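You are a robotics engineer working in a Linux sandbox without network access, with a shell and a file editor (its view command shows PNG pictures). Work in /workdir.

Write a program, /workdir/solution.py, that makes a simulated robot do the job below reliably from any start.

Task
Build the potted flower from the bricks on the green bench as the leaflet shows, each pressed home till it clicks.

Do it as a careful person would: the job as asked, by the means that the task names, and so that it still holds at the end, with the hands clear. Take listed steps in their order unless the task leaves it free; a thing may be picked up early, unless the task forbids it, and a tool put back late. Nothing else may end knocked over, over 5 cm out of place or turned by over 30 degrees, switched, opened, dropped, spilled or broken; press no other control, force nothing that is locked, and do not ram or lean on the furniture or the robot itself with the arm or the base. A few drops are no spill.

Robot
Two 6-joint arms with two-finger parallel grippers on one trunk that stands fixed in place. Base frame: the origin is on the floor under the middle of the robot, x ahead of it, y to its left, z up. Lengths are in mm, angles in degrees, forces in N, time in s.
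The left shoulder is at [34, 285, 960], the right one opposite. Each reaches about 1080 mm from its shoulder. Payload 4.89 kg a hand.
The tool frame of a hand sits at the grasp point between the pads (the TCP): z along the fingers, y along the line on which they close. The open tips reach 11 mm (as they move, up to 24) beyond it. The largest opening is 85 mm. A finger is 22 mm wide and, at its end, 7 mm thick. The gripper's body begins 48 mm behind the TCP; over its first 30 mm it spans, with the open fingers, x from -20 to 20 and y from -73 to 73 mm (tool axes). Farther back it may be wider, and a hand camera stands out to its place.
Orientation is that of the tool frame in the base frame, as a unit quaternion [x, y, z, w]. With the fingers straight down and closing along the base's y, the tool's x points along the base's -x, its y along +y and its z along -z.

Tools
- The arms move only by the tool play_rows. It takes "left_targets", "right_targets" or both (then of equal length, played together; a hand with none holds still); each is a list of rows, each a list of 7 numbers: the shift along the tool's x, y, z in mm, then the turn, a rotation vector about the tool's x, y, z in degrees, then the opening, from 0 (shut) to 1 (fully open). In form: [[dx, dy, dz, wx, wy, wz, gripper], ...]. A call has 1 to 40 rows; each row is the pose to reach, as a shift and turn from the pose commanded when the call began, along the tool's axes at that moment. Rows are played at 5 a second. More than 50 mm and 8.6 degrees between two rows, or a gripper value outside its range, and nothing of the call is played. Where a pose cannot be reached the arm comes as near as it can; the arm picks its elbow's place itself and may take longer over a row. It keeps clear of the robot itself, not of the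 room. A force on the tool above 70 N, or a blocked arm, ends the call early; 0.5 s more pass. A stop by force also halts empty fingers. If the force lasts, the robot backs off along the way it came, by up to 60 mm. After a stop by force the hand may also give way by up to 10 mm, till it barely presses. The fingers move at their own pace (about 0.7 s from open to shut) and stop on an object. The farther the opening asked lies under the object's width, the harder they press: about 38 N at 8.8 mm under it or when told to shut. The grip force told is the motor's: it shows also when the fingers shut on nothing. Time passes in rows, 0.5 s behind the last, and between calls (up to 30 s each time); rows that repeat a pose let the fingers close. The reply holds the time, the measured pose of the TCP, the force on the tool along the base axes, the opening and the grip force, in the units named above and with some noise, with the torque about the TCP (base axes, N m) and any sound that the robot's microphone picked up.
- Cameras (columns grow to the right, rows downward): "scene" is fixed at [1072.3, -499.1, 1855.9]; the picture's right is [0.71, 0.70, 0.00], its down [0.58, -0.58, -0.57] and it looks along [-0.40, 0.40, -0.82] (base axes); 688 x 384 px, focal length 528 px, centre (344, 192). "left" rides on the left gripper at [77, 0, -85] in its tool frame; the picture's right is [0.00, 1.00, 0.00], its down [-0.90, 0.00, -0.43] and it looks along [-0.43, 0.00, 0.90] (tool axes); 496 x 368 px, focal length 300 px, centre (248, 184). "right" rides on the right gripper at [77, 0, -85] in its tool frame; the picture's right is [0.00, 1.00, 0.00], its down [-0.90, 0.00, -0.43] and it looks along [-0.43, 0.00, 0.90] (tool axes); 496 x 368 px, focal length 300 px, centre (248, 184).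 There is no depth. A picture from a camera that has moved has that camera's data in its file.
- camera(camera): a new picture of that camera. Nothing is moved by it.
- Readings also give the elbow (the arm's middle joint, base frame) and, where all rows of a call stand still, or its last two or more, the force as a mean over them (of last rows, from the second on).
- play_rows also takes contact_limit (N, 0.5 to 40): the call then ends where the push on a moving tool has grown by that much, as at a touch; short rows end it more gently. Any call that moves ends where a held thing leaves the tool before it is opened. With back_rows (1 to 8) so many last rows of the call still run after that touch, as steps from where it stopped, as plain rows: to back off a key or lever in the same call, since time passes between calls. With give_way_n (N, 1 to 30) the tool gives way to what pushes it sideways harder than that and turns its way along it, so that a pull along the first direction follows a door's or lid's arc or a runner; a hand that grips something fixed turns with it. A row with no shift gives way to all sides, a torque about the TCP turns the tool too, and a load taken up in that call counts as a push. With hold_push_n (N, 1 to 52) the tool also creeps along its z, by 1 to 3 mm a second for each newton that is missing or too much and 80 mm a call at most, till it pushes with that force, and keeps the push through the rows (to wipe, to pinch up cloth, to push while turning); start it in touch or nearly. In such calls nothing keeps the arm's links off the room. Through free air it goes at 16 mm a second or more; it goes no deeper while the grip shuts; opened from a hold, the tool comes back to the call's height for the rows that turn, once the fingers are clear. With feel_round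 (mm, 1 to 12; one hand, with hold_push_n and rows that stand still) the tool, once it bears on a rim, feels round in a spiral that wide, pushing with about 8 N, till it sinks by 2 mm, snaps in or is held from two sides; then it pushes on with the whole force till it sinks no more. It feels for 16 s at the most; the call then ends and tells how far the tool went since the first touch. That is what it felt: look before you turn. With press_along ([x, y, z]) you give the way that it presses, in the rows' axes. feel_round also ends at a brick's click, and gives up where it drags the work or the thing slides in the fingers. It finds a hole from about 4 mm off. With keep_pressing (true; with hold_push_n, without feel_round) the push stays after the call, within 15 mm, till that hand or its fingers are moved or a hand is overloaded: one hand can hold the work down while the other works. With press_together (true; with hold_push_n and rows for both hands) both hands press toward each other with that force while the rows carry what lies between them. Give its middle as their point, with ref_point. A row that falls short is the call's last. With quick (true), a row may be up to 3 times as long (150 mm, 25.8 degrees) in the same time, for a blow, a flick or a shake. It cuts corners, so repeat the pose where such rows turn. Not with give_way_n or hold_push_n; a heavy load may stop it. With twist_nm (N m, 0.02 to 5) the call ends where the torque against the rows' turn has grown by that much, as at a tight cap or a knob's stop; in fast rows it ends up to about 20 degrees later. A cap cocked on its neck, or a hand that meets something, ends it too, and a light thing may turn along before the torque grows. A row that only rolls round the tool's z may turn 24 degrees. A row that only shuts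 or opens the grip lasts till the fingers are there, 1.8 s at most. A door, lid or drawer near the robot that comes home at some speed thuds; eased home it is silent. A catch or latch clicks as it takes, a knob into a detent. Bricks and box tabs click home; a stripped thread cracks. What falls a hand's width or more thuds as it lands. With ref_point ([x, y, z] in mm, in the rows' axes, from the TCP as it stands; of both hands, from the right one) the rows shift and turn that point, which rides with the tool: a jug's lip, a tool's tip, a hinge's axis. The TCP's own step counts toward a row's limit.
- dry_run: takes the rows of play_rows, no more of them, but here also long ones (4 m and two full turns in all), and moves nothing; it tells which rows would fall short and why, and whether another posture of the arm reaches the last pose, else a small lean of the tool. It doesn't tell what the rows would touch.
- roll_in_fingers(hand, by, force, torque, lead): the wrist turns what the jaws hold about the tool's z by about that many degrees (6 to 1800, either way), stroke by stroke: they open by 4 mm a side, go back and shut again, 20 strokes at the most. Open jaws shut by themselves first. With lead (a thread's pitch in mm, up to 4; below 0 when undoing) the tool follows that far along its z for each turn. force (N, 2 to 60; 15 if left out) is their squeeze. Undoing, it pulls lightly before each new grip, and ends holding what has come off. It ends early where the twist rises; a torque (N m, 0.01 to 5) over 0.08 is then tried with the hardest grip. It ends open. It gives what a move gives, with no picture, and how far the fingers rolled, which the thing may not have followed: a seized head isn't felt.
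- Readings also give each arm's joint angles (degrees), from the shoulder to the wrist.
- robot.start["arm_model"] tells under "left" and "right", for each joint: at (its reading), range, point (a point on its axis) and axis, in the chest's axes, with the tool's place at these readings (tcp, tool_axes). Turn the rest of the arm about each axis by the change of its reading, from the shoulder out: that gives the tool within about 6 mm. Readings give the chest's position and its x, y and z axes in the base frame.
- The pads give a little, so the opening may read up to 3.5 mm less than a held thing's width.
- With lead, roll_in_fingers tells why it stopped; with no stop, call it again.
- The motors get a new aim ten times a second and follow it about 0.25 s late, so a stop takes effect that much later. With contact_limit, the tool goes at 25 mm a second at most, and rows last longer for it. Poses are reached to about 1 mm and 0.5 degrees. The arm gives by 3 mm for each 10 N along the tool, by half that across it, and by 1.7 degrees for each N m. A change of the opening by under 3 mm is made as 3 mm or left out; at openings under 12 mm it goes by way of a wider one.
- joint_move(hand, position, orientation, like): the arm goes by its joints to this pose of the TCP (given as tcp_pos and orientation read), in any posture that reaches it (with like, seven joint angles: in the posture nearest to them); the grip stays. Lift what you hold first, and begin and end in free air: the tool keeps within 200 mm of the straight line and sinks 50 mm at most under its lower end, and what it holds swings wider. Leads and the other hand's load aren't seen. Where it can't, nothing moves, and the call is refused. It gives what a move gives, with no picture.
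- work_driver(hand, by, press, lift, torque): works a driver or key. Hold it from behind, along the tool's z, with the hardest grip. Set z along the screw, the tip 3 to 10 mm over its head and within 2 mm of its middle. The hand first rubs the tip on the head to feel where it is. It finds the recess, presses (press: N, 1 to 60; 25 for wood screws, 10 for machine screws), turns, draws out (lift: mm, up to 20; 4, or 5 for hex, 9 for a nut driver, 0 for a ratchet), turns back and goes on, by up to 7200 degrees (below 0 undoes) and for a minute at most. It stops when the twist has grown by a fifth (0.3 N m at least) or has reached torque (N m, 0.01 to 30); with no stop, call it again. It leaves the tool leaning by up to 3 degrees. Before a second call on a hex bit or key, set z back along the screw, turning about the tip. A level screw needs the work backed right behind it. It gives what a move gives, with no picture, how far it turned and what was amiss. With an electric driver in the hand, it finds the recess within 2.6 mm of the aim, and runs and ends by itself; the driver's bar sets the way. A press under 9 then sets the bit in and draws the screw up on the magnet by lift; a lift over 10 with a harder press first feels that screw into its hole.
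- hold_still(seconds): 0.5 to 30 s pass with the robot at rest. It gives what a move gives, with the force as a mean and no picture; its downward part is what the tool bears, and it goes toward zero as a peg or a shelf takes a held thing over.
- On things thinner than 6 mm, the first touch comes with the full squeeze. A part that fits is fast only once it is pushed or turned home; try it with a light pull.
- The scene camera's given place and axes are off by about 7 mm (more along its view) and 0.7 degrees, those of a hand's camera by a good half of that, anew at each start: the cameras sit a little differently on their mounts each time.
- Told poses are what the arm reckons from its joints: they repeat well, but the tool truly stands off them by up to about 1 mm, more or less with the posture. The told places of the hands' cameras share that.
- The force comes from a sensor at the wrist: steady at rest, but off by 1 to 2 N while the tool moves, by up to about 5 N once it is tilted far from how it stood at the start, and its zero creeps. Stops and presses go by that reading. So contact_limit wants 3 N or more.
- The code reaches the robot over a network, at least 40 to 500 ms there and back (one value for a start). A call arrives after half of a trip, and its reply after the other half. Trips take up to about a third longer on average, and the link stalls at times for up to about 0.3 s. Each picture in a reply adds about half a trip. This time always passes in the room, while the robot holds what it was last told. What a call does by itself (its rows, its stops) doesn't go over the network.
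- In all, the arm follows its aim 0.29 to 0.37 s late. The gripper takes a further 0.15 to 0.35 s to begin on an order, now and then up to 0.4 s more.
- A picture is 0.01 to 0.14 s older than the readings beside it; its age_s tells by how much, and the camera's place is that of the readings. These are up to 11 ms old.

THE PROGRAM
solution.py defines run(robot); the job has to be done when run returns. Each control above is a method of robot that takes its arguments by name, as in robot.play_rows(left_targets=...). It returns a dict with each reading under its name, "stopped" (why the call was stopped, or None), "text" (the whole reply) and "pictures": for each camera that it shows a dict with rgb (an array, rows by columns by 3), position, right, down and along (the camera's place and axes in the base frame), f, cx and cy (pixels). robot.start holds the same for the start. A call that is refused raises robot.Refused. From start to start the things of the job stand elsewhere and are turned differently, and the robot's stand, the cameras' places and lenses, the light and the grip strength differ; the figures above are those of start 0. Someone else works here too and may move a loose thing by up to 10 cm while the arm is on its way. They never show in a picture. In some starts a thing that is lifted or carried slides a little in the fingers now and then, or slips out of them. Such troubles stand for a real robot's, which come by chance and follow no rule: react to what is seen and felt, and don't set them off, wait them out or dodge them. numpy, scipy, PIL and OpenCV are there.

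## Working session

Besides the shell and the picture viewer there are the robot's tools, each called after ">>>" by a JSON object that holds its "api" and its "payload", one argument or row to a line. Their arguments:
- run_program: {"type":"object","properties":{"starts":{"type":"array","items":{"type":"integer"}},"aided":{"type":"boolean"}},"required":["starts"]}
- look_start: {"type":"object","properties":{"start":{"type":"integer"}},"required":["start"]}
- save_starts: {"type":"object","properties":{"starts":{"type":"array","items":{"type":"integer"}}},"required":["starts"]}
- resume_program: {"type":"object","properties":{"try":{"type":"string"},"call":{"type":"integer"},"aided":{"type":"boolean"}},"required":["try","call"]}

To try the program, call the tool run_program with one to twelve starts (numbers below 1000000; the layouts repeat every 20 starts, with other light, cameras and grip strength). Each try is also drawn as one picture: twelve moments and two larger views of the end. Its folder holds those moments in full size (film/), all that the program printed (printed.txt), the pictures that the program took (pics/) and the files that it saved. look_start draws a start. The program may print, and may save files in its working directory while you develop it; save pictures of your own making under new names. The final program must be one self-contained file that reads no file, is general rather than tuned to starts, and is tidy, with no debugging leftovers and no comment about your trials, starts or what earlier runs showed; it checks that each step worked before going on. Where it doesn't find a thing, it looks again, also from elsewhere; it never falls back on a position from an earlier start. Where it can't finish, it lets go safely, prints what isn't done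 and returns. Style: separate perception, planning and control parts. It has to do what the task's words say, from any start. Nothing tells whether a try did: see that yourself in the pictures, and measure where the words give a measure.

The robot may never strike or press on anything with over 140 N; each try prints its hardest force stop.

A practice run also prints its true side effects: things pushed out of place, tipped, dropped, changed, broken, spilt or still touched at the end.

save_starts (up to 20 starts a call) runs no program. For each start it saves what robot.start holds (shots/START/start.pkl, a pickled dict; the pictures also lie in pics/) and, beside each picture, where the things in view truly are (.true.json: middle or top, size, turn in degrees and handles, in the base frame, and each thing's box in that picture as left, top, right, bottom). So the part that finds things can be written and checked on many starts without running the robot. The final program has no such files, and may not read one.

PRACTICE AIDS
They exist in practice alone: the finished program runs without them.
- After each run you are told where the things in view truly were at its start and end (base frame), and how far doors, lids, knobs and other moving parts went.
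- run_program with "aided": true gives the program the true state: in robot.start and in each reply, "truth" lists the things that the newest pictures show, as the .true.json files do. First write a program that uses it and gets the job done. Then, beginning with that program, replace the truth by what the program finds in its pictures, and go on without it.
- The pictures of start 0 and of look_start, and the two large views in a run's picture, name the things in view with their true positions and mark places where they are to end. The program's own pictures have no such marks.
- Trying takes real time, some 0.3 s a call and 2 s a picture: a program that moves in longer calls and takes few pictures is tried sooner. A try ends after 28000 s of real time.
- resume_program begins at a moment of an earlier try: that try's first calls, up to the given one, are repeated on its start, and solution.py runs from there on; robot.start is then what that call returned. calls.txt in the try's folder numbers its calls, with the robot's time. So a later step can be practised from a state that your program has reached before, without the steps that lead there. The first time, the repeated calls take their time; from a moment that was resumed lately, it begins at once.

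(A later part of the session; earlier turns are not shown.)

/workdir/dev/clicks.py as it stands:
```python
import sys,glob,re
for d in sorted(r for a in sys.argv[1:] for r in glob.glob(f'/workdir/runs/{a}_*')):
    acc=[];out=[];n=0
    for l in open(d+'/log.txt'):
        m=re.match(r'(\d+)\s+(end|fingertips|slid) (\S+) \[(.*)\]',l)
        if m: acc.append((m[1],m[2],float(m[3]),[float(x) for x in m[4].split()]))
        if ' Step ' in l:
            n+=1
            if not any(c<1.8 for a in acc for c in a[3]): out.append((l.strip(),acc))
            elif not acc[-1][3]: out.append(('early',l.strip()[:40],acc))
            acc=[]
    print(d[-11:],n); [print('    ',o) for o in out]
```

>>> {"api": "run_program", "payload": {
  "starts": [9320,70019,60007,70005,9322,20003,70017,20001,31009,70013,6017,70011]
}}

```text
start 9320: the program ran to its end; ended at 840 s after 428 calls; force stops 0; side effects: none; picture: runs/031_start9320/film.png
truly, at the start (base frame, mm): blue base plate middle [598.0, -29.0, 745.0], turned 171.0 degrees; orange two-by-four brick middle [569.0, 161.0, 752.0], turned -108.0 degrees; orange two-by-four brick middle [248.0, 155.0, 752.0], turned -85.0 degrees; orange two-by-four brick middle [636.0, 95.0, 752.0], turned 97.0 degrees; orange two-by-four brick middle [468.0, -115.0, 752.0], turned 131.0 degrees; black two-by-four building plate middle [650.0, -147.0, 745.0], turned 79.0 degrees; black two-by-four building plate middle [371.0, -128.0, 745.0], turned -107.0 degrees; green two-by-two brick middle [358.0, -36.0, 752.0], turned 169.0 degrees; green two-by-six building plate middle [320.0, 111.0, 745.0], turned 61.0 degrees; green two-by-two brick middle [485.0, 57.0, 752.0], turned -179.0 degrees; red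 two-by-four brick middle [739.0, -33.0, 752.0], turned -75.0 degrees; yellow two-by-two brick middle [464.0, 0.0, 752.0], turned -8.0 degrees; red two-by-two brick middle [404.0, 107.0, 752.0], turned 178.0 degrees; red two-by-two brick middle [773.0, 81.0, 752.0], turned -105.0 degrees; red two-by-four brick middle [707.0, 124.0, 752.0], turned 77.0 degrees; white two-by-two building tile middle [783.0, -138.0, 743.0], turned -135.0 degrees
truly, at the end (base frame, mm): blue base plate middle [598.0, -32.0, 745.0], turned 170.0 degrees; orange two-by-four brick middle [595.0, -47.0, 758.0], turned 170.0 degrees; orange two-by-four brick middle [614.0, -34.0, 777.0], turned 80.0 degrees; orange two-by-four brick middle [601.0, -16.0, 758.0], turned 170.0 degrees; black two-by-four building plate middle [595.0, -47.0, 790.0], turned 170.0 degrees; green two-by-two brick middle [598.0, -32.0, 803.0], turned 170.0 degrees; green two-by-six building plate middle [598.0, -32.0, 816.0], turned -10.0 degrees; green two-by-two brick middle [598.0, -32.0, 829.0], turned 171.0 degrees; red two-by-four brick middle [598.0, -32.0, 886.0], turned 170.0 degrees; yellow two-by-two brick middle [598.0, -32.0, 867.0], turned -9.0 degrees; red two-by-two brick middle [567.0, -26.0, 867.0], turned 80.0 degrees; red two-by-two brick middle [630.0, -37.0, 867.0], turned 170.0 degrees; red two-by-four brick middle [598.0, -32.0, 848.0], turned -9.0 degrees; white two-by-two building tile middle [598.0, -32.0, 897.0], turned 171.0 degrees
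195 Trouble: the black 2x4 plate has slid in the fingers.
427 The potted flower is built.
2 notes, 428 calls, 72 pics, cpu 73s, real 992s, rss 215MB

start 70019: the program ran to its end; ended at 897 s after 417 calls; force stops 0; side effects: none; picture: runs/031_start70019/film.png
truly, at the start (base frame, mm): blue base plate middle [704.0, 116.0, 745.0], turned 180.0 degrees; orange two-by-four brick middle [927.0, 319.0, 752.0], turned -163.0 degrees; orange two-by-four brick middle [356.0, -29.0, 752.0], turned -29.0 degrees; orange two-by-four brick middle [664.0, 228.0, 752.0], turned 13.0 degrees; orange two-by-four brick middle [392.0, 79.0, 752.0], turned -143.0 degrees; black two-by-four building plate middle [578.0, 198.0, 745.0], turned 25.0 degrees; black two-by-four building plate middle [666.0, -3.0, 745.0], turned 135.0 degrees; green two-by-two brick middle [558.0, 73.0, 752.0], turned 152.0 degrees; green two-by-six building plate middle [396.0, 188.0, 745.0], turned -99.0 degrees; green two-by-two brick middle [575.0, -34.0, 752.0], turned 57.0 degrees; red two-by-four brick middle [880.0, 48.0, 752.0], turned 27.0 degrees; yellow two-by-two brick middle [488.0, -19.0, 752.0], turned 28.0 degrees; red two-by-two brick middle [473.0, 91.0, 752.0], turned -177.0 degrees; red two-by-two brick middle [767.0, 31.0, 752.0], turned -75.0 degrees; red two-by-four brick middle [840.0, -48.0, 752.0], turned 108.0 degrees; white two-by-two building tile middle [833.0, 153.0, 743.0], turned -78.0 degrees
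truly, at the end (base frame, mm): blue base plate middle [705.0, 114.0, 745.0], turned 179.0 degrees; orange two-by-four brick middle [721.0, 114.0, 777.0], turned 89.0 degrees; orange two-by-four brick middle [705.0, 131.0, 758.0], turned -1.0 degrees; orange two-by-four brick middle [689.0, 115.0, 777.0], turned 89.0 degrees; orange two-by-four brick middle [704.0, 98.0, 758.0], turned 179.0 degrees; black two-by-four building plate middle [705.0, 131.0, 790.0], turned -1.0 degrees; black two-by-four building plate middle [705.0, 99.0, 790.0], turned 179.0 degrees; green two-by-two brick middle [705.0, 115.0, 803.0], turned 179.0 degrees; green two-by-six building plate middle [705.0, 115.0, 816.0], turned 179.0 degrees; green two-by-two brick middle [705.0, 115.0, 829.0], turned 89.0 degrees; red two-by-four brick middle [705.0, 115.0, 848.0], turned -1.0 degrees; yellow two-by-two brick middle [705.0, 115.0, 867.0], turned -1.0 degrees; red two-by-two brick middle [673.0, 115.0, 867.0], turned 89.0 degrees; red two-by-two brick middle [737.0, 114.0, 867.0], turned 179.0 degrees; red two-by-four brick middle [705.0, 115.0, 886.0], turned 179.0 degrees; white two-by-two building tile middle [705.0, 115.0, 897.0], turned -91.0 degrees
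416 The potted flower is built.
1 notes, 417 calls, 71 pics, cpu 72s, real 1047s, rss 204MB

start 60007: the program ran to its end; ended at 989 s after 422 calls; force stops 0; side effects: none; picture: runs/031_start60007/film.png
truly, at the start (base frame, mm): blue base plate middle [584.0, -98.0, 745.0], turned -89.0 degrees; orange two-by-four brick middle [668.0, 64.0, 752.0], turned 85.0 degrees; orange two-by-four brick middle [416.0, -63.0, 752.0], turned 170.0 degrees; orange two-by-four brick middle [698.0, -84.0, 752.0], turned -150.0 degrees; orange two-by-four brick middle [334.0, 28.0, 752.0], turned 117.0 degrees; black two-by-four building plate middle [481.0, 13.0, 745.0], turned -87.0 degrees; black two-by-four building plate middle [396.0, -142.0, 745.0], turned 131.0 degrees; green two-by-two brick middle [420.0, -6.0, 752.0], turned 160.0 degrees; green two-by-six building plate middle [533.0, 148.0, 745.0], turned -171.0 degrees; green two-by-two brick middle [492.0, -163.0, 752.0], turned -141.0 degrees; red two-by-four brick middle [959.0, -115.0, 752.0], turned 12.0 degrees; yellow two-by-two brick middle [296.0, 109.0, 752.0], turned 136.0 degrees; red two-by-two brick middle [402.0, 99.0, 752.0], turned -27.0 degrees; red two-by-two brick middle [917.0, 91.0, 752.0], turned 69.0 degrees; red two-by-four brick middle [779.0, -61.0, 752.0], turned 87.0 degrees; white two-by-two building tile middle [608.0, 22.0, 743.0], turned 38.0 degrees
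truly, at the end (base frame, mm): blue base plate middle [586.0, -97.0, 745.0], turned -90.0 degrees; orange two-by-four brick middle [602.0, -97.0, 777.0], turned 90.0 degrees; orange two-by-four brick middle [570.0, -97.0, 777.0], turned -90.0 degrees; orange two-by-four brick middle [586.0, -113.0, 758.0], turned -180.0 degrees; orange two-by-four brick middle [585.0, -81.0, 758.0], turned -180.0 degrees; black two-by-four building plate middle [585.0, -81.0, 790.0], turned 0.0 degrees; black two-by-four building plate middle [586.0, -113.0, 790.0], turned -180.0 degrees; green two-by-two brick middle [586.0, -97.0, 829.0], turned 90.0 degrees; green two-by-six building plate middle [586.0, -97.0, 816.0], turned -180.0 degrees; green two-by-two brick middle [586.0, -97.0, 803.0], turned -180.0 degrees; red two-by-four brick middle [586.0, -97.0, 848.0], turned 1.0 degrees; yellow two-by-two brick middle [586.0, -97.0, 867.0], turned 91.0 degrees; red two-by-two brick middle [554.0, -98.0, 867.0], turned -89.0 degrees; red two-by-two brick middle [618.0, -97.0, 867.0], turned 1.0 degrees; red two-by-four brick middle [586.0, -97.0, 886.0], turned 1.0 degrees; white two-by-two building tile middle [586.0, -97.0, 897.0], turned 1.0 degrees
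420 The potted flower is built.
1 notes, 422 calls, 79 pics, cpu 78s, real 1074s, rss 215MB

start 70005: the program ran to its end; ended at 986 s after 491 calls; force stops 0; side effects: none; picture: runs/031_start70005/film.png
truly, at the start (base frame, mm): blue base plate middle [643.0, -93.0, 745.0], turned 73.0 degrees; orange two-by-four brick middle [641.0, 203.0, 752.0], turned 7.0 degrees; orange two-by-four brick middle [572.0, 20.0, 752.0], turned 40.0 degrees; orange two-by-four brick middle [858.0, -97.0, 752.0], turned 86.0 degrees; orange two-by-four brick middle [527.0, 207.0, 752.0], turned 1.0 degrees; black two-by-four building plate middle [762.0, -99.0, 745.0], turned -110.0 degrees; black two-by-four building plate middle [412.0, 148.0, 745.0], turned 51.0 degrees; green two-by-two brick middle [794.0, 111.0, 752.0], turned 21.0 degrees; green two-by-six building plate middle [616.0, 133.0, 745.0], turned -14.0 degrees; green two-by-two brick middle [951.0, -99.0, 752.0], turned 110.0 degrees; red two-by-four brick middle [855.0, -14.0, 752.0], turned 177.0 degrees; yellow two-by-two brick middle [483.0, 55.0, 752.0], turned -82.0 degrees; red two-by-two brick middle [408.0, 15.0, 752.0], turned 121.0 degrees; red two-by-two brick middle [723.0, 68.0, 752.0], turned -21.0 degrees; red two-by-four brick middle [918.0, 125.0, 752.0], turned 102.0 degrees; white two-by-two building tile middle [1003.0, 63.0, 743.0], turned 138.0 degrees
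truly, at the end (base frame, mm): blue base plate middle [644.0, -93.0, 745.0], turned 76.0 degrees; orange two-by-four brick middle [640.0, -108.0, 777.0], turned -14.0 degrees; orange two-by-four brick middle [660.0, -96.0, 758.0], turned 76.0 degrees; orange two-by-four brick middle [629.0, -89.0, 758.0], turned 76.0 degrees; orange two-by-four brick middle [648.0, -77.0, 777.0], turned -14.0 degrees; black two-by-four building plate middle [660.0, -97.0, 790.0], turned -104.0 degrees; green two-by-two brick middle [644.0, -93.0, 829.0], turned -14.0 degrees; green two-by-six building plate middle [644.0, -93.0, 816.0], turned 76.0 degrees; green two-by-two brick middle [644.0, -93.0, 803.0], turned 76.0 degrees; red two-by-four brick middle [644.0, -93.0, 848.0], turned -104.0 degrees; yellow two-by-two brick middle [644.0, -93.0, 867.0], turned -104.0 degrees; red two-by-two brick middle [636.0, -124.0, 867.0], turned 166.0 degrees; red two-by-two brick middle [652.0, -62.0, 867.0], turned 76.0 degrees; red two-by-four brick middle [644.0, -93.0, 886.0], turned 76.0 degrees; white two-by-two building tile middle [644.0, -93.0, 897.0], turned -104.0 degrees
244 Trouble: the black 2x4 plate has slid in the fingers.
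490 The potted flower is built.
2 notes, 491 calls, 94 pics, cpu 82s, real 1111s, rss 211MB

start 9322: the program ran to its end; ended at 1110 s after 517 calls; force stops 0; side effects: none; picture: runs/031_start9322/film.png
truly, at the start (base frame, mm): blue base plate middle [627.0, 77.0, 745.0], turned -82.0 degrees; orange two-by-four brick middle [953.0, 219.0, 752.0], turned 71.0 degrees; orange two-by-four brick middle [421.0, -34.0, 752.0], turned -176.0 degrees; orange two-by-four brick middle [786.0, 39.0, 752.0], turned -49.0 degrees; orange two-by-four brick middle [779.0, -55.0, 752.0], turned -38.0 degrees; black two-by-four building plate middle [779.0, 217.0, 745.0], turned 73.0 degrees; black two-by-four building plate middle [588.0, 205.0, 745.0], turned -114.0 degrees; green two-by-two brick middle [519.0, 242.0, 752.0], turned -75.0 degrees; green two-by-six building plate middle [537.0, -12.0, 745.0], turned -93.0 degrees; green two-by-two brick middle [974.0, 134.0, 752.0], turned 12.0 degrees; red two-by-four brick middle [888.0, 68.0, 752.0], turned 166.0 degrees; yellow two-by-two brick middle [742.0, 129.0, 752.0], turned 111.0 degrees; red two-by-two brick middle [440.0, 112.0, 752.0], turned -73.0 degrees; red two-by-two brick middle [702.0, 212.0, 752.0], turned -30.0 degrees; red two-by-four brick middle [1050.0, -38.0, 752.0], turned -159.0 degrees; white two-by-two building tile middle [908.0, 128.0, 743.0], turned -86.0 degrees
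truly, at the end (base frame, mm): blue base plate middle [619.0, 74.0, 745.0], turned -83.0 degrees; orange two-by-four brick middle [603.0, 72.0, 777.0], turned 97.0 degrees; orange two-by-four brick middle [635.0, 76.0, 777.0], turned 97.0 degrees; orange two-by-four brick middle [617.0, 90.0, 758.0], turned 7.0 degrees; orange two-by-four brick middle [621.0, 59.0, 758.0], turned 7.0 degrees; black two-by-four building plate middle [621.0, 59.0, 790.0], turned -173.0 degrees; green two-by-two brick middle [619.0, 75.0, 829.0], turned -83.0 degrees; green two-by-six building plate middle [619.0, 74.0, 816.0], turned -173.0 degrees; green two-by-two brick middle [619.0, 74.0, 803.0], turned 7.0 degrees; red two-by-four brick middle [620.0, 75.0, 848.0], turned -173.0 degrees; yellow two-by-two brick middle [620.0, 75.0, 867.0], turned 97.0 degrees; red two-by-two brick middle [651.0, 79.0, 867.0], turned -83.0 degrees; red two-by-two brick middle [588.0, 71.0, 867.0], turned -83.0 degrees; red two-by-four brick middle [620.0, 75.0, 886.0], turned -173.0 degrees; white two-by-two building tile middle [620.0, 75.0, 897.0], turned -83.0 degrees
140 Trouble: the right arm was stopped in row 6 (right hand): the held thing left the tool.
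141 The orange 2x4 brick has slipped out of the fingers.
516 The potted flower is built.
3 notes, 517 calls, 91 pics, cpu 87s, real 1204s, rss 215MB

start 20003: the program ran to its end; ended at 865 s after 484 calls; force stops 0; side effects: none; picture: runs/031_start20003/film.png
truly, at the start (base frame, mm): blue base plate middle [472.0, -32.0, 745.0], turned -87.0 degrees; orange two-by-four brick middle [370.0, 157.0, 752.0], turned -15.0 degrees; orange two-by-four brick middle [440.0, -151.0, 752.0], turned -158.0 degrees; orange two-by-four brick middle [812.0, -124.0, 752.0], turned 142.0 degrees; orange two-by-four brick middle [328.0, -100.0, 752.0], turned -87.0 degrees; black two-by-four building plate middle [883.0, 68.0, 745.0], turned -154.0 degrees; black two-by-four building plate middle [684.0, -84.0, 745.0], turned -167.0 degrees; green two-by-two brick middle [235.0, -2.0, 752.0], turned -89.0 degrees; green two-by-six building plate middle [361.0, 27.0, 745.0], turned 62.0 degrees; green two-by-two brick middle [549.0, 89.0, 752.0], turned 29.0 degrees; red two-by-four brick middle [583.0, -106.0, 752.0], turned 72.0 degrees; yellow two-by-two brick middle [648.0, 108.0, 752.0], turned 17.0 degrees; red two-by-two brick middle [241.0, -92.0, 752.0], turned -53.0 degrees; red two-by-two brick middle [487.0, 108.0, 752.0], turned 138.0 degrees; red two-by-four brick middle [788.0, -32.0, 752.0], turned -88.0 degrees; white two-by-two building tile middle [625.0, -17.0, 743.0], turned 136.0 degrees
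truly, at the end (base frame, mm): blue base plate middle [474.0, -34.0, 745.0], turned -88.0 degrees; orange two-by-four brick middle [490.0, -34.0, 777.0], turned -88.0 degrees; orange two-by-four brick middle [475.0, -50.0, 758.0], turned -178.0 degrees; orange two-by-four brick middle [474.0, -18.0, 758.0], turned -178.0 degrees; orange two-by-four brick middle [458.0, -34.0, 777.0], turned -88.0 degrees; black two-by-four building plate middle [474.0, -18.0, 790.0], turned -178.0 degrees; black two-by-four building plate middle [475.0, -50.0, 790.0], turned -178.0 degrees; green two-by-two brick middle [475.0, -34.0, 829.0], turned -88.0 degrees; green two-by-six building plate middle [474.0, -34.0, 816.0], turned 2.0 degrees; green two-by-two brick middle [474.0, -34.0, 803.0], turned 2.0 degrees; red two-by-four brick middle [475.0, -34.0, 848.0], turned 2.0 degrees; yellow two-by-two brick middle [475.0, -34.0, 867.0], turned 2.0 degrees; red two-by-two brick middle [507.0, -33.0, 867.0], turned -89.0 degrees; red two-by-two brick middle [443.0, -35.0, 867.0], turned 92.0 degrees; red two-by-four brick middle [475.0, -34.0, 886.0], turned -178.0 degrees; white two-by-two building tile middle [475.0, -34.0, 897.0], turned 91.0 degrees
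483 The potted flower is built.
1 notes, 484 calls, 81 pics, cpu 80s, real 1108s, rss 212MB

start 70017: the program ran to its end; ended at 999 s after 543 calls; force stops 0; side effects: none; picture: runs/031_start70017/film.png
truly, at the start (base frame, mm): blue base plate middle [629.0, -96.0, 745.0], turned 175.0 degrees; orange two-by-four brick middle [769.0, -136.0, 752.0], turned -33.0 degrees; orange two-by-four brick middle [523.0, -52.0, 752.0], turned 94.0 degrees; orange two-by-four brick middle [634.0, -208.0, 752.0], turned 167.0 degrees; orange two-by-four brick middle [367.0, -196.0, 752.0], turned -141.0 degrees; black two-by-four building plate middle [664.0, 25.0, 745.0], turned 107.0 degrees; black two-by-four building plate middle [476.0, -152.0, 745.0], turned -114.0 degrees; green two-by-two brick middle [339.0, 54.0, 752.0], turned 98.0 degrees; green two-by-six building plate middle [373.0, -32.0, 745.0], turned -41.0 degrees; green two-by-two brick middle [802.0, -204.0, 752.0], turned 104.0 degrees; red two-by-four brick middle [845.0, -34.0, 752.0], turned 168.0 degrees; yellow two-by-two brick middle [593.0, 120.0, 752.0], turned 5.0 degrees; red two-by-two brick middle [450.0, 112.0, 752.0], turned -87.0 degrees; red two-by-two brick middle [936.0, -127.0, 752.0], turned -53.0 degrees; red two-by-four brick middle [743.0, -52.0, 752.0], turned 103.0 degrees; white two-by-two building tile middle [522.0, 68.0, 743.0], turned -41.0 degrees
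truly, at the end (base frame, mm): blue base plate middle [646.0, -123.0, 745.0], turned 172.0 degrees; orange two-by-four brick middle [662.0, -125.0, 777.0], turned -98.0 degrees; orange two-by-four brick middle [648.0, -107.0, 758.0], turned 172.0 degrees; orange two-by-four brick middle [644.0, -139.0, 758.0], turned 172.0 degrees; black two-by-four building plate middle [648.0, -107.0, 790.0], turned 172.0 degrees; black two-by-four building plate middle [644.0, -139.0, 790.0], turned -8.0 degrees; green two-by-six building plate middle [646.0, -123.0, 816.0], turned 172.0 degrees; green two-by-two brick middle [646.0, -123.0, 803.0], turned 82.0 degrees; red two-by-four brick middle [646.0, -123.0, 848.0], turned 172.0 degrees; yellow two-by-two brick middle [647.0, -123.0, 867.0], turned -8.0 degrees; red two-by-two brick middle [678.0, -127.0, 867.0], turned 172.0 degrees; red two-by-two brick middle [615.0, -119.0, 867.0], turned -98.0 degrees; red two-by-four brick middle [647.0, -123.0, 886.0], turned -8.0 degrees; white two-by-two building tile middle [647.0, -123.0, 897.0], turned -98.0 degrees
145 Trouble: the right arm was stopped in row 2 (right hand): the held thing left the tool.
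476 Trouble: the red 2x4 brick has slid in the fingers.
542 The potted flower is built.
3 notes, 543 calls, 91 pics, cpu 81s, real 1171s, rss 212MB

start 20001: the program ran to its end; ended at 900 s after 453 calls; force stops 0; side effects: none; picture: runs/031_start20001/film.png
truly, at the start (base frame, mm): blue base plate middle [606.0, -26.0, 745.0], turned 2.0 degrees; orange two-by-four brick middle [661.0, 191.0, 752.0], turned -63.0 degrees; orange two-by-four brick middle [366.0, 16.0, 752.0], turned 173.0 degrees; orange two-by-four brick middle [481.0, 131.0, 752.0], turned -134.0 degrees; orange two-by-four brick middle [451.0, 31.0, 752.0], turned -90.0 degrees; black two-by-four building plate middle [855.0, 61.0, 745.0], turned -2.0 degrees; black two-by-four building plate middle [506.0, 235.0, 745.0], turned -52.0 degrees; green two-by-two brick middle [472.0, -39.0, 752.0], turned 49.0 degrees; green two-by-six building plate middle [341.0, 132.0, 745.0], turned 117.0 degrees; green two-by-two brick middle [723.0, 103.0, 752.0], turned 172.0 degrees; red two-by-four brick middle [782.0, 256.0, 752.0], turned -52.0 degrees; yellow two-by-two brick middle [728.0, 31.0, 752.0], turned 146.0 degrees; red two-by-two brick middle [671.0, 93.0, 752.0], turned -83.0 degrees; red two-by-two brick middle [874.0, 206.0, 752.0], turned 27.0 degrees; red two-by-four brick middle [949.0, 231.0, 752.0], turned 49.0 degrees; white two-by-two building tile middle [696.0, -54.0, 743.0], turned -62.0 degrees
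truly, at the end (base frame, mm): blue base plate middle [605.0, -28.0, 745.0], turned -1.0 degrees; orange two-by-four brick middle [606.0, -12.0, 758.0], turned -1.0 degrees; orange two-by-four brick middle [621.0, -28.0, 777.0], turned 89.0 degrees; orange two-by-four brick middle [605.0, -44.0, 758.0], turned 179.0 degrees; orange two-by-four brick middle [589.0, -28.0, 777.0], turned -91.0 degrees; black two-by-four building plate middle [606.0, -12.0, 790.0], turned -1.0 degrees; black two-by-four building plate middle [605.0, -44.0, 790.0], turned -1.0 degrees; green two-by-two brick middle [606.0, -28.0, 803.0], turned -1.0 degrees; green two-by-six building plate middle [606.0, -28.0, 816.0], turned -1.0 degrees; green two-by-two brick middle [606.0, -28.0, 829.0], turned 179.0 degrees; red two-by-four brick middle [606.0, -28.0, 848.0], turned -1.0 degrees; yellow two-by-two brick middle [606.0, -28.0, 867.0], turned 179.0 degrees; red two-by-two brick middle [638.0, -29.0, 867.0], turned -91.0 degrees; red two-by-two brick middle [574.0, -27.0, 867.0], turned -1.0 degrees; red two-by-four brick middle [606.0, -28.0, 886.0], turned -1.0 degrees; white two-by-two building tile middle [606.0, -28.0, 897.0], turned -91.0 degrees
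451 The potted flower is built.
1 notes, 453 calls, 81 pics, cpu 82s, real 1022s, rss 214MB

start 31009: the program ran to its end; ended at 851 s after 383 calls; force stops 0; side effects: none; picture: runs/031_start31009/film.png
truly, at the start (base frame, mm): blue base plate middle [484.0, -6.0, 745.0], turned 92.0 degrees; orange two-by-four brick middle [771.0, 136.0, 752.0], turned 179.0 degrees; orange two-by-four brick middle [341.0, 200.0, 752.0], turned -31.0 degrees; orange two-by-four brick middle [767.0, 41.0, 752.0], turned 89.0 degrees; orange two-by-four brick middle [371.0, -22.0, 752.0], turned 167.0 degrees; black two-by-four building plate middle [677.0, 94.0, 745.0], turned -61.0 degrees; black two-by-four building plate middle [692.0, 4.0, 745.0], turned -14.0 degrees; green two-by-two brick middle [456.0, 105.0, 752.0], turned -121.0 degrees; green two-by-six building plate middle [357.0, 122.0, 745.0], turned -7.0 degrees; green two-by-two brick middle [788.0, -104.0, 752.0], turned 144.0 degrees; red two-by-four brick middle [864.0, -39.0, 752.0], turned -147.0 degrees; yellow two-by-two brick middle [660.0, -75.0, 752.0], turned -96.0 degrees; red two-by-two brick middle [292.0, -1.0, 752.0], turned -56.0 degrees; red two-by-two brick middle [539.0, 106.0, 752.0], turned 121.0 degrees; red two-by-four brick middle [887.0, 160.0, 752.0], turned -52.0 degrees; white two-by-two building tile middle [597.0, -107.0, 743.0], turned 74.0 degrees
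truly, at the end (base frame, mm): blue base plate middle [486.0, -6.0, 745.0], turned 92.0 degrees; orange two-by-four brick middle [487.0, -22.0, 758.0], turned -178.0 degrees; orange two-by-four brick middle [470.0, -7.0, 777.0], turned 92.0 degrees; black two-by-four building plate middle [487.0, -22.0, 790.0], turned 2.0 degrees; black two-by-four building plate middle [486.0, 10.0, 790.0], turned 2.0 degrees; green two-by-two brick middle [486.0, -6.0, 803.0], turned -88.0 degrees; green two-by-two brick middle [486.0, -6.0, 829.0], turned 92.0 degrees; red two-by-four brick middle [487.0, -6.0, 848.0], turned -178.0 degrees; yellow two-by-two brick middle [487.0, -6.0, 867.0], turned -88.0 degrees; red two-by-two brick middle [519.0, -5.0, 867.0], turned -88.0 degrees; red two-by-two brick middle [455.0, -7.0, 867.0], turned 92.0 degrees; red two-by-four brick middle [487.0, -6.0, 886.0], turned 2.0 degrees; white two-by-two building tile middle [487.0, -6.0, 897.0], turned 2.0 degrees
381 The potted flower is built.
1 notes, 383 calls, 63 pics, cpu 77s, real 1025s, rss 214MB

start 70013: the program ran to its end; ended at 917 s after 453 calls; force stops 0; side effects: none; picture: runs/031_start70013/film.png
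truly, at the start (base frame, mm): blue base plate middle [775.0, -50.0, 745.0], turned 12.0 degrees; orange two-by-four brick middle [836.0, 85.0, 752.0], turned 157.0 degrees; orange two-by-four brick middle [625.0, -169.0, 752.0], turned 20.0 degrees; orange two-by-four brick middle [837.0, -164.0, 752.0], turned -12.0 degrees; orange two-by-four brick middle [433.0, 148.0, 752.0], turned 82.0 degrees; black two-by-four building plate middle [1030.0, -165.0, 745.0], turned -161.0 degrees; black two-by-four building plate middle [585.0, -88.0, 745.0], turned 83.0 degrees; green two-by-two brick middle [649.0, 93.0, 752.0], turned 4.0 degrees; green two-by-six building plate middle [556.0, 71.0, 745.0], turned -52.0 degrees; green two-by-two brick middle [713.0, -152.0, 752.0], turned -28.0 degrees; red two-by-four brick middle [975.0, 120.0, 752.0], turned 178.0 degrees; yellow two-by-two brick middle [518.0, -205.0, 752.0], turned 100.0 degrees; red two-by-two brick middle [482.0, -123.0, 752.0], turned -40.0 degrees; red two-by-two brick middle [657.0, -8.0, 752.0], turned -42.0 degrees; red two-by-four brick middle [940.0, 32.0, 752.0], turned -175.0 degrees; white two-by-two building tile middle [709.0, 99.0, 743.0], turned 127.0 degrees
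truly, at the end (base frame, mm): blue base plate middle [778.0, -50.0, 745.0], turned 12.0 degrees; orange two-by-four brick middle [774.0, -34.0, 758.0], turned -168.0 degrees; orange two-by-four brick middle [781.0, -65.0, 758.0], turned 12.0 degrees; orange two-by-four brick middle [762.0, -53.0, 777.0], turned 102.0 degrees; orange two-by-four brick middle [793.0, -46.0, 777.0], turned 102.0 degrees; black two-by-four building plate middle [781.0, -65.0, 790.0], turned -168.0 degrees; green two-by-two brick middle [778.0, -50.0, 803.0], turned 12.0 degrees; green two-by-six building plate middle [778.0, -50.0, 816.0], turned -168.0 degrees; green two-by-two brick middle [778.0, -50.0, 829.0], turned -78.0 degrees; red two-by-four brick middle [778.0, -49.0, 848.0], turned -168.0 degrees; red two-by-two brick middle [810.0, -43.0, 867.0], turned -78.0 degrees; red two-by-two brick middle [747.0, -56.0, 867.0], turned -78.0 degrees; red two-by-four brick middle [779.0, -49.0, 886.0], turned -168.0 degrees; white two-by-two building tile middle [779.0, -49.0, 897.0], turned 102.0 degrees
452 The potted flower is built.
1 notes, 453 calls, 74 pics, cpu 72s, real 1036s, rss 211MB

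start 6017: the program ran to its end; ended at 872 s after 480 calls; force stops 0; side effects: none; picture: runs/031_start6017/film.png
truly, at the start (base frame, mm): blue base plate middle [629.0, -96.0, 745.0], turned 175.0 degrees; orange two-by-four brick middle [769.0, -136.0, 752.0], turned -33.0 degrees; orange two-by-four brick middle [523.0, -52.0, 752.0], turned 94.0 degrees; orange two-by-four brick middle [634.0, -208.0, 752.0], turned 167.0 degrees; orange two-by-four brick middle [367.0, -196.0, 752.0], turned -141.0 degrees; black two-by-four building plate middle [664.0, 26.0, 745.0], turned 107.0 degrees; black two-by-four building plate middle [476.0, -152.0, 745.0], turned -114.0 degrees; green two-by-two brick middle [339.0, 54.0, 752.0], turned 98.0 degrees; green two-by-six building plate middle [373.0, -32.0, 745.0], turned -41.0 degrees; green two-by-two brick middle [803.0, -204.0, 752.0], turned 104.0 degrees; red two-by-four brick middle [845.0, -34.0, 752.0], turned 168.0 degrees; yellow two-by-two brick middle [593.0, 120.0, 752.0], turned 5.0 degrees; red two-by-two brick middle [450.0, 112.0, 752.0], turned -87.0 degrees; red two-by-two brick middle [936.0, -127.0, 752.0], turned -53.0 degrees; red two-by-four brick middle [743.0, -52.0, 752.0], turned 103.0 degrees; white two-by-two building tile middle [522.0, 68.0, 743.0], turned -41.0 degrees
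truly, at the end (base frame, mm): blue base plate middle [631.0, -97.0, 745.0], turned 175.0 degrees; orange two-by-four brick middle [647.0, -98.0, 777.0], turned -95.0 degrees; orange two-by-four brick middle [632.0, -81.0, 758.0], turned 175.0 degrees; orange two-by-four brick middle [615.0, -96.0, 777.0], turned -95.0 degrees; orange two-by-four brick middle [629.0, -113.0, 758.0], turned 175.0 degrees; black two-by-four building plate middle [629.0, -113.0, 790.0], turned 175.0 degrees; green two-by-two brick middle [631.0, -97.0, 829.0], turned 85.0 degrees; green two-by-six building plate middle [631.0, -97.0, 816.0], turned 175.0 degrees; green two-by-two brick middle [631.0, -97.0, 803.0], turned 85.0 degrees; red two-by-four brick middle [631.0, -97.0, 848.0], turned 175.0 degrees; yellow two-by-two brick middle [631.0, -97.0, 867.0], turned -5.0 degrees; red two-by-two brick middle [663.0, -100.0, 867.0], turned 175.0 degrees; red two-by-two brick middle [599.0, -94.0, 867.0], turned -95.0 degrees; red two-by-four brick middle [631.0, -97.0, 886.0], turned -5.0 degrees; white two-by-two building tile middle [631.0, -97.0, 897.0], turned -95.0 degrees
203 Trouble: the black 2x4 plate has slid in the fingers.
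226 Trouble: the fingers did not close on the black 2x4 plate.
479 The potted flower is built.
3 notes, 480 calls, 93 pics, cpu 79s, real 996s, rss 212MB

start 70011: the program ran to its end; ended at 1026 s after 510 calls; force stops 0; side effects: none; picture: runs/031_start70011/film.png
truly, at the start (base frame, mm): blue base plate middle [550.0, -438.0, 745.0], turned 37.0 degrees; orange two-by-four brick middle [680.0, -434.0, 752.0], turned 47.0 degrees; orange two-by-four brick middle [390.0, -439.0, 752.0], turned -102.0 degrees; orange two-by-four brick middle [901.0, -613.0, 752.0], turned 152.0 degrees; orange two-by-four brick middle [521.0, -97.0, 752.0], turned 14.0 degrees; black two-by-four building plate middle [766.0, -768.0, 745.0], turned 134.0 degrees; black two-by-four building plate middle [585.0, -297.0, 745.0], turned -56.0 degrees; green two-by-two brick middle [369.0, -349.0, 752.0], turned 136.0 degrees; green two-by-six building plate middle [469.0, -221.0, 745.0], turned -19.0 degrees; green two-by-two brick middle [674.0, -295.0, 752.0], turned -98.0 degrees; red two-by-four brick middle [446.0, -376.0, 752.0], turned 111.0 degrees; yellow two-by-two brick middle [502.0, -309.0, 752.0], turned -46.0 degrees; red two-by-two brick middle [377.0, -239.0, 752.0], turned -27.0 degrees; red two-by-two brick middle [798.0, -447.0, 752.0], turned -138.0 degrees; red two-by-four brick middle [737.0, -559.0, 752.0], turned -17.0 degrees; white two-by-two building tile middle [648.0, -367.0, 743.0], turned -58.0 degrees
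truly, at the end (base frame, mm): blue base plate middle [552.0, -440.0, 745.0], turned 36.0 degrees; orange two-by-four brick middle [540.0, -449.0, 777.0], turned -54.0 degrees; orange two-by-four brick middle [543.0, -427.0, 758.0], turned -144.0 degrees; orange two-by-four brick middle [562.0, -453.0, 758.0], turned -144.0 degrees; orange two-by-four brick middle [565.0, -430.0, 777.0], turned -54.0 degrees; black two-by-four building plate middle [543.0, -427.0, 790.0], turned 36.0 degrees; black two-by-four building plate middle [562.0, -453.0, 790.0], turned -144.0 degrees; green two-by-two brick middle [553.0, -440.0, 829.0], turned 126.0 degrees; green two-by-six building plate middle [553.0, -440.0, 816.0], turned 36.0 degrees; green two-by-two brick middle [553.0, -440.0, 803.0], turned -54.0 degrees; red two-by-four brick middle [553.0, -440.0, 886.0], turned -144.0 degrees; yellow two-by-two brick middle [553.0, -440.0, 867.0], turned -54.0 degrees; red two-by-two brick middle [527.0, -458.0, 867.0], turned -54.0 degrees; red two-by-two brick middle [579.0, -421.0, 867.0], turned -144.0 degrees; red two-by-four brick middle [553.0, -440.0, 848.0], turned 36.0 degrees; white two-by-two building tile middle [553.0, -440.0, 897.0], turned 126.0 degrees
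127 Trouble: the orange 2x4 brick has slid in the fingers.
509 The potted flower is built.
2 notes, 510 calls, 81 pics, cpu 76s, real 1213s, rss 215MB
```

```bash
cd /workdir; python3 dev/audit.py 031; python3 dev/clicks.py 031; for r in runs/031_*; do echo "== $r"; awk '/Step 3/{n++} n==2 && !/Step 3/ {print} /Step 5/{exit}' $r/log.txt | grep -v "confirm\|stick" | sed 's/   */ /g' | cut -c1-60 | head -24 | tr '\n' ';'; echo; done
```

```text
031_start20001 lat -4 -4 -7 -4 -4 -1 -3 -2 -3 -2 -1 -1 -1 -4 -1 tilt  [] noclick 0 tips 0 slid 0 moves 6  
031_start20003 lat -5 -2 -2 -2 -6 -5 -2 -2 -4 -3 -4 -2 -3 -3 -2 -3 -2 -4 -2 -2 -1 tilt  [] noclick 6 tips 0 slid 0 moves 4  
031_start31009 lat -3 -6 -1 -5 -4 -5 -3 -3 -3 -2 -1 -2 1 -4 -2 tilt  [] noclick 0 tips 0 slid 0 moves 2  
031_start60007 lat -3 -7 -5 -6 -4 -4 -2 -2 -3 -3 -2 -2 -1 -3 -1 tilt  [] noclick 0 tips 0 slid 0 moves 2  
031_start6017 lat -5 -5 -6 -5 -5 -5 -5 -4 -3 -4 -3 -3 -1 1 0 -4 -2 tilt  [] noclick 2 tips 0 slid 0 moves 2  
031_start70005 lat -5 -5 -5 -6 -6 -5 -3 -2 -5 -3 -4 -4 -1 -2 -1 -1 -1 -3 -2 tilt  [] noclick 4 tips 0 slid 0 moves 4  
031_start70011 lat -4 0 -4 -3 -4 -2 -4 -4 -4 0 -4 -4 -3 1 -4 -4 -4 -3 -3 -1 -2 -4 -2 2 -3 -2 tilt  [] noclick 2 tips 9 slid 3 moves 0  
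031_start70013 lat -2 -3 -5 -3 -5 -4 -5 -5 -6 -3 -1 -3 -1 -2 -2 -1 -4 -2 tilt  [] noclick 0 tips 3 slid 1 moves 4  
031_start70017 lat -5 -2 -4 -2 -1 -4 -4 -3 -3 -4 -5 -5 -1 -2 -2 -2 -3 0 -4 -2 -1 -1 -1 -4 -4 -3 -2 tilt  [] noclick 6 tips 6 slid 2 moves 1  
031_start70019 lat -5 -2 -2 -5 -5 -3 -2 -2 -3 0 0 -3 -1 -1 -1 tilt  [] noclick 0 tips 0 slid 0 moves 4  
031_start9320 lat -6 -6 -5 -2 -4 -2 -2 -4 -2 -2 -2 -2 -3 -2 0 -1 -1 tilt  [] noclick 2 tips 0 slid 0 moves 1  
031_start9322 lat -5 -6 -6 -3 -7 -3 -3 -2 -2 -2 -3 -3 -1 1 -1 -2 -1 tilt  [] noclick 2 tips 0 slid 0 moves 9  
_start20001 15
_start20003 15
_start31009 15
_start60007 15
1_start6017 15
_start70005 15
_start70011 15
     ('early', '220 Step 3: the orange 2x4 brick is pres', [('190', 'slid', -8.5, [-0.1]), ('201', 'fingertips', 0.1, []), ('209', 'fingertips', 0.2, []), ('217', 'fingertips', 0.1, [])])
     ('early', '271 Step 4: the black 2x4 plate is press', [('241', 'slid', -7.4, [-7.4]), ('252', 'fingertips', 0.1, []), ('260', 'fingertips', 0.1, []), ('268', 'fingertips', 0.2, [])])
     ('early', '321 Step 4: the black 2x4 plate is press', [('291', 'slid', -7.8, [-7.8]), ('302', 'fingertips', 0.1, []), ('310', 'fingertips', -0.0, []), ('318', 'fingertips', 0.1, [])])
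_start70013 15
     ('early', '218 Step 3: the orange 2x4 brick is pres', [('188', 'slid', -6.4, [-6.9]), ('199', 'fingertips', -0.1, []), ('207', 'fingertips', 0.0, []), ('215', 'fingertips', 0.0, [])])
_start70017 15
     ('early', '202 Step 4: the black 2x4 plate is press', [('172', 'slid', -9.0, [-9.3]), ('183', 'fingertips', 0.1, []), ('191', 'fingertips', -0.1, []), ('199', 'fingertips', -0.1, [])])
     ('early', '252 Step 4: the black 2x4 plate is press', [('222', 'slid', -9.0, [-9.2]), ('233', 'fingertips', -0.0, []), ('241', 'fingertips', -0.0, []), ('249', 'fingertips', 0.1, [])])
_start70019 15
1_start9320 15
1_start9322 15
== runs/031_start20001
232 touch [0.5 0.2 3.8];232 first 3.8;237 end -2.4 [-2.6];240 Step 4: the black 2x4 plate is pressed home.;253 aside [0.3 1.7 4.3] [-0. 1.5 0. ];256 touch [-0.1 0.2 3.1];256 first 3.1;261 end -2.9 [-3.4];264 Step 4: the black 2x4 plate is pressed home.;278 touch [-0. 0.2 2.9];278 first 2.9;282 end -0.2 [-0.2];285 Step 5: the green 2x2 brick is pressed home.;
== runs/031_start20003
187 touch [-0.2 -0.1 3.9];187 first 3.9;192 end -1.4 [-1.6];195 Step 4: the black 2x4 plate is pressed home.;208 aside [0.5 1.7 4.9] [-0.1 1.5 0. ];211 touch [-0.1 -0.5 3.5];211 first 3.5;216 end 0.1 [-0.1];219 Step 4: the black 2x4 plate is pressed home.;233 touch [0.1 0.3 2.7];233 first 2.7;237 end 0.2 [0.1];240 Step 5: the green 2x2 brick is pressed home.;
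== runs/031_start31009
160 touch [ 0.1 -0.8 4.1];162 touch [-0.4 -0. 3. ];162 first 3.0;167 end -2.1 [-2.2];170 Step 4: the black 2x4 plate is pressed home.;182 aside [0.2 1.7 3.8] [-0.1 1.5 0. ];185 touch [0.5 0.2 3.1];185 first 3.1;190 end -0.8 [-0.4];193 Step 4: the black 2x4 plate is pressed home.;206 touch [-0.3 -0.5 4.3];209 touch [-0.1 -0.2 4.2];209 first 4.2;213 end -0.1 [-0.1];216 Step 5: the green 2x2 brick is pressed home.;
== runs/031_start60007
198 touch [-0. -0.2 3.7];198 first 3.7;203 end -0.9 [-1.1];206 Step 4: the black 2x4 plate is pressed home.;220 aside [0.3 1.2 3.4] [-0. 1.5 0. ];223 touch [ 0.4 -0.2 2.5];223 first 2.5;228 end -2.6 [-2.7];231 Step 4: the black 2x4 plate is pressed home.;244 touch [-0.3 0.6 3.6];247 touch [0.7 0.6 3.9];250 touch [ 0.1 -0.1 2.7];250 first 2.7;254 end -0.2 [-0.2];257 Step 5: the green 2x2 brick is pressed home.;
== runs/031_start6017
188 touch [-0.2 -0.4 2.6];188 first 2.6;193 end -0.5 [];198 end -2.1 [];203 Trouble: the black 2x4 plate has slid in the fingers.;226 Trouble: the fingers did not close on the black 2x4 plat;255 touch [-0.6 0.3 2.7];255 first 2.7;260 end -3.7 [-3.9];263 Step 4: the black 2x4 plate is pressed home.;276 aside [0.2 1.6 2.1] [0.1 1.5 0. ];279 touch [-0.1 0.5 2.3];279 first 2.3;284 end -3.3 [-3.4];287 Step 4: the black 2x4 plate is pressed home.;300 touch [0.4 0.4 4.7];303 touch [0.3 0.4 4.5];306 touch [-0.3 -0.1 3.9];306 first 3.9;310 end 0.5 [0.5];313 Step 5: the green 2x2 brick is pressed home.;
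== runs/031_start70005
229 touch [-0.2 -0.2 3.6];229 first 3.6;234 end 1.7 [];239 end 1.3 [];244 Trouble: the black 2x4 plate has slid in the fingers.;274 touch [ 0.7 -0. 2.2];274 first 2.2;279 end -2.2 [-2.5];282 Step 4: the black 2x4 plate is pressed home.;294 aside [-1.4 0.8 3.8] [-1.4 0.4 0. ];297 touch [-0.4 0.3 3.9];300 touch [ 0.4 -0.1 2.8];300 first 2.8;305 end -1.6 [-0.4];308 Step 4: the black 2x4 plate is pressed home.;322 touch [0.2 0.1 2.6];322 first 2.6;326 end 0.1 [-0.1];329 Step 5: the green 2x2 brick is pressed home.;
== runs/031_start70011
236 touch [-0.4 -0.6 2.5];236 first 2.5;241 slid -7.4 [-7.4];252 fingertips 0.1 [];260 fingertips 0.1 [];268 fingertips 0.2 [];271 Step 4: the black 2x4 plate is pressed home.;284 aside [-1.3 1. 4.1] [-0.9 1.2 0. ];286 touch [-0. 0.4 4.1];286 first 4.1;291 slid -7.8 [-7.8];302 fingertips 0.1 [];310 fingertips -0.0 [];318 fingertips 0.1 [];321 Step 4: the black 2x4 plate is pressed home.;334 touch [-1. -0.3 3.3];337 touch [0. 0.1 2.9];337 first 2.9;341 end -0.1 [0.1];344 Step 5: the green 2x2 brick is pressed home.;
== runs/031_start70013
232 touch [0.1 0.2 3.2];232 first 3.2;237 end -2.5 [-0.];240 Step 4: the black 2x4 plate is pressed home.;253 aside [-0.3 1.3 3.3] [-0.3 1.5 0. ];256 touch [-0.4 -0.1 2.3];256 first 2.3;261 end -3.8 [-1.];264 Step 4: the black 2x4 plate is pressed home.;277 touch [-0.2 -0.1 3.6];277 first 3.6;281 end 0.4 [0.5];284 Step 5: the green 2x2 brick is pressed home.;
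== runs/031_start70017
145 Trouble: the right arm was stopped in row 2 (right hand);167 touch [0.2 0.1 3.6];167 first 3.6;172 slid -9.0 [-9.3];183 fingertips 0.1 [];191 fingertips -0.1 [];199 fingertips -0.1 [];202 Step 4: the black 2x4 plate is pressed home.;214 aside [-0. 1.7 4.1] [0.1 1.5 0. ];217 touch [ 0.2 -0.6 3. ];217 first 3.0;222 slid -9.0 [-9.2];233 fingertips -0.0 [];241 fingertips -0.0 [];249 fingertips 0.1 [];252 Step 4: the black 2x4 plate is pressed home.;266 touch [0.5 0.2 2.6];266 first 2.6;270 end -0.5 [-0.6];273 Step 5: the green 2x2 brick is pressed home.;
== runs/031_start70019
201 touch [-0.2 -0.1 2.3];201 first 2.3;206 end -1.9 [-2.3];209 Step 4: the black 2x4 plate is pressed home.;222 aside [0.1 1.5 4.2] [-0. 1.5 0. ];225 touch [-0.4 -0.1 3. ];225 first 3.0;230 end -0.4 [-0.8];233 Step 4: the black 2x4 plate is pressed home.;247 touch [-0.1 -0.5 3.4];247 first 3.4;251 end 0.2 [0.3];254 Step 5: the green 2x2 brick is pressed home.;
== runs/031_start9320
157 touch [-0.6 -0. 3. ];157 first 3.0;162 end -3.7 [-3.7];165 Step 4: the black 2x4 plate is pressed home.;178 aside [0.6 1.1 3.6] [0.2 1.5 0. ];180 touch [0.1 0.3 3.5];180 first 3.5;185 end 1.3 [];190 end 0.5 [];195 Trouble: the black 2x4 plate has slid in the fingers.;222 aside [0.5 1.8 3.2] [0.3 1.5 0. ];225 touch [ 0.2 -0.5 2.2];225 first 2.2;230 end -3.9 [-1.1];233 Step 4: the black 2x4 plate is pressed home.;246 touch [ 0.2 -0.3 2.3];246 first 2.3;250 end -0.3 [-0.3];253 Step 5: the green 2x2 brick is pressed home.;
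== runs/031_start9322
278 touch [-0. 0.5 2.7];278 first 2.7;283 end -1.0 [-1.2];286 Step 4: the black 2x4 plate is pressed home.;299 aside [-0.1 1.4 4.4] [-0.2 1.5 0. ];302 touch [-0.1 0. 3.2];302 first 3.2;307 end -2.1 [-2.3];310 Step 4: the black 2x4 plate is pressed home.;323 touch [-0.2 -0.3 2.7];323 first 2.7;327 end -0.3 [-0.4];330 Step 5: the green 2x2 brick is pressed home.;
```

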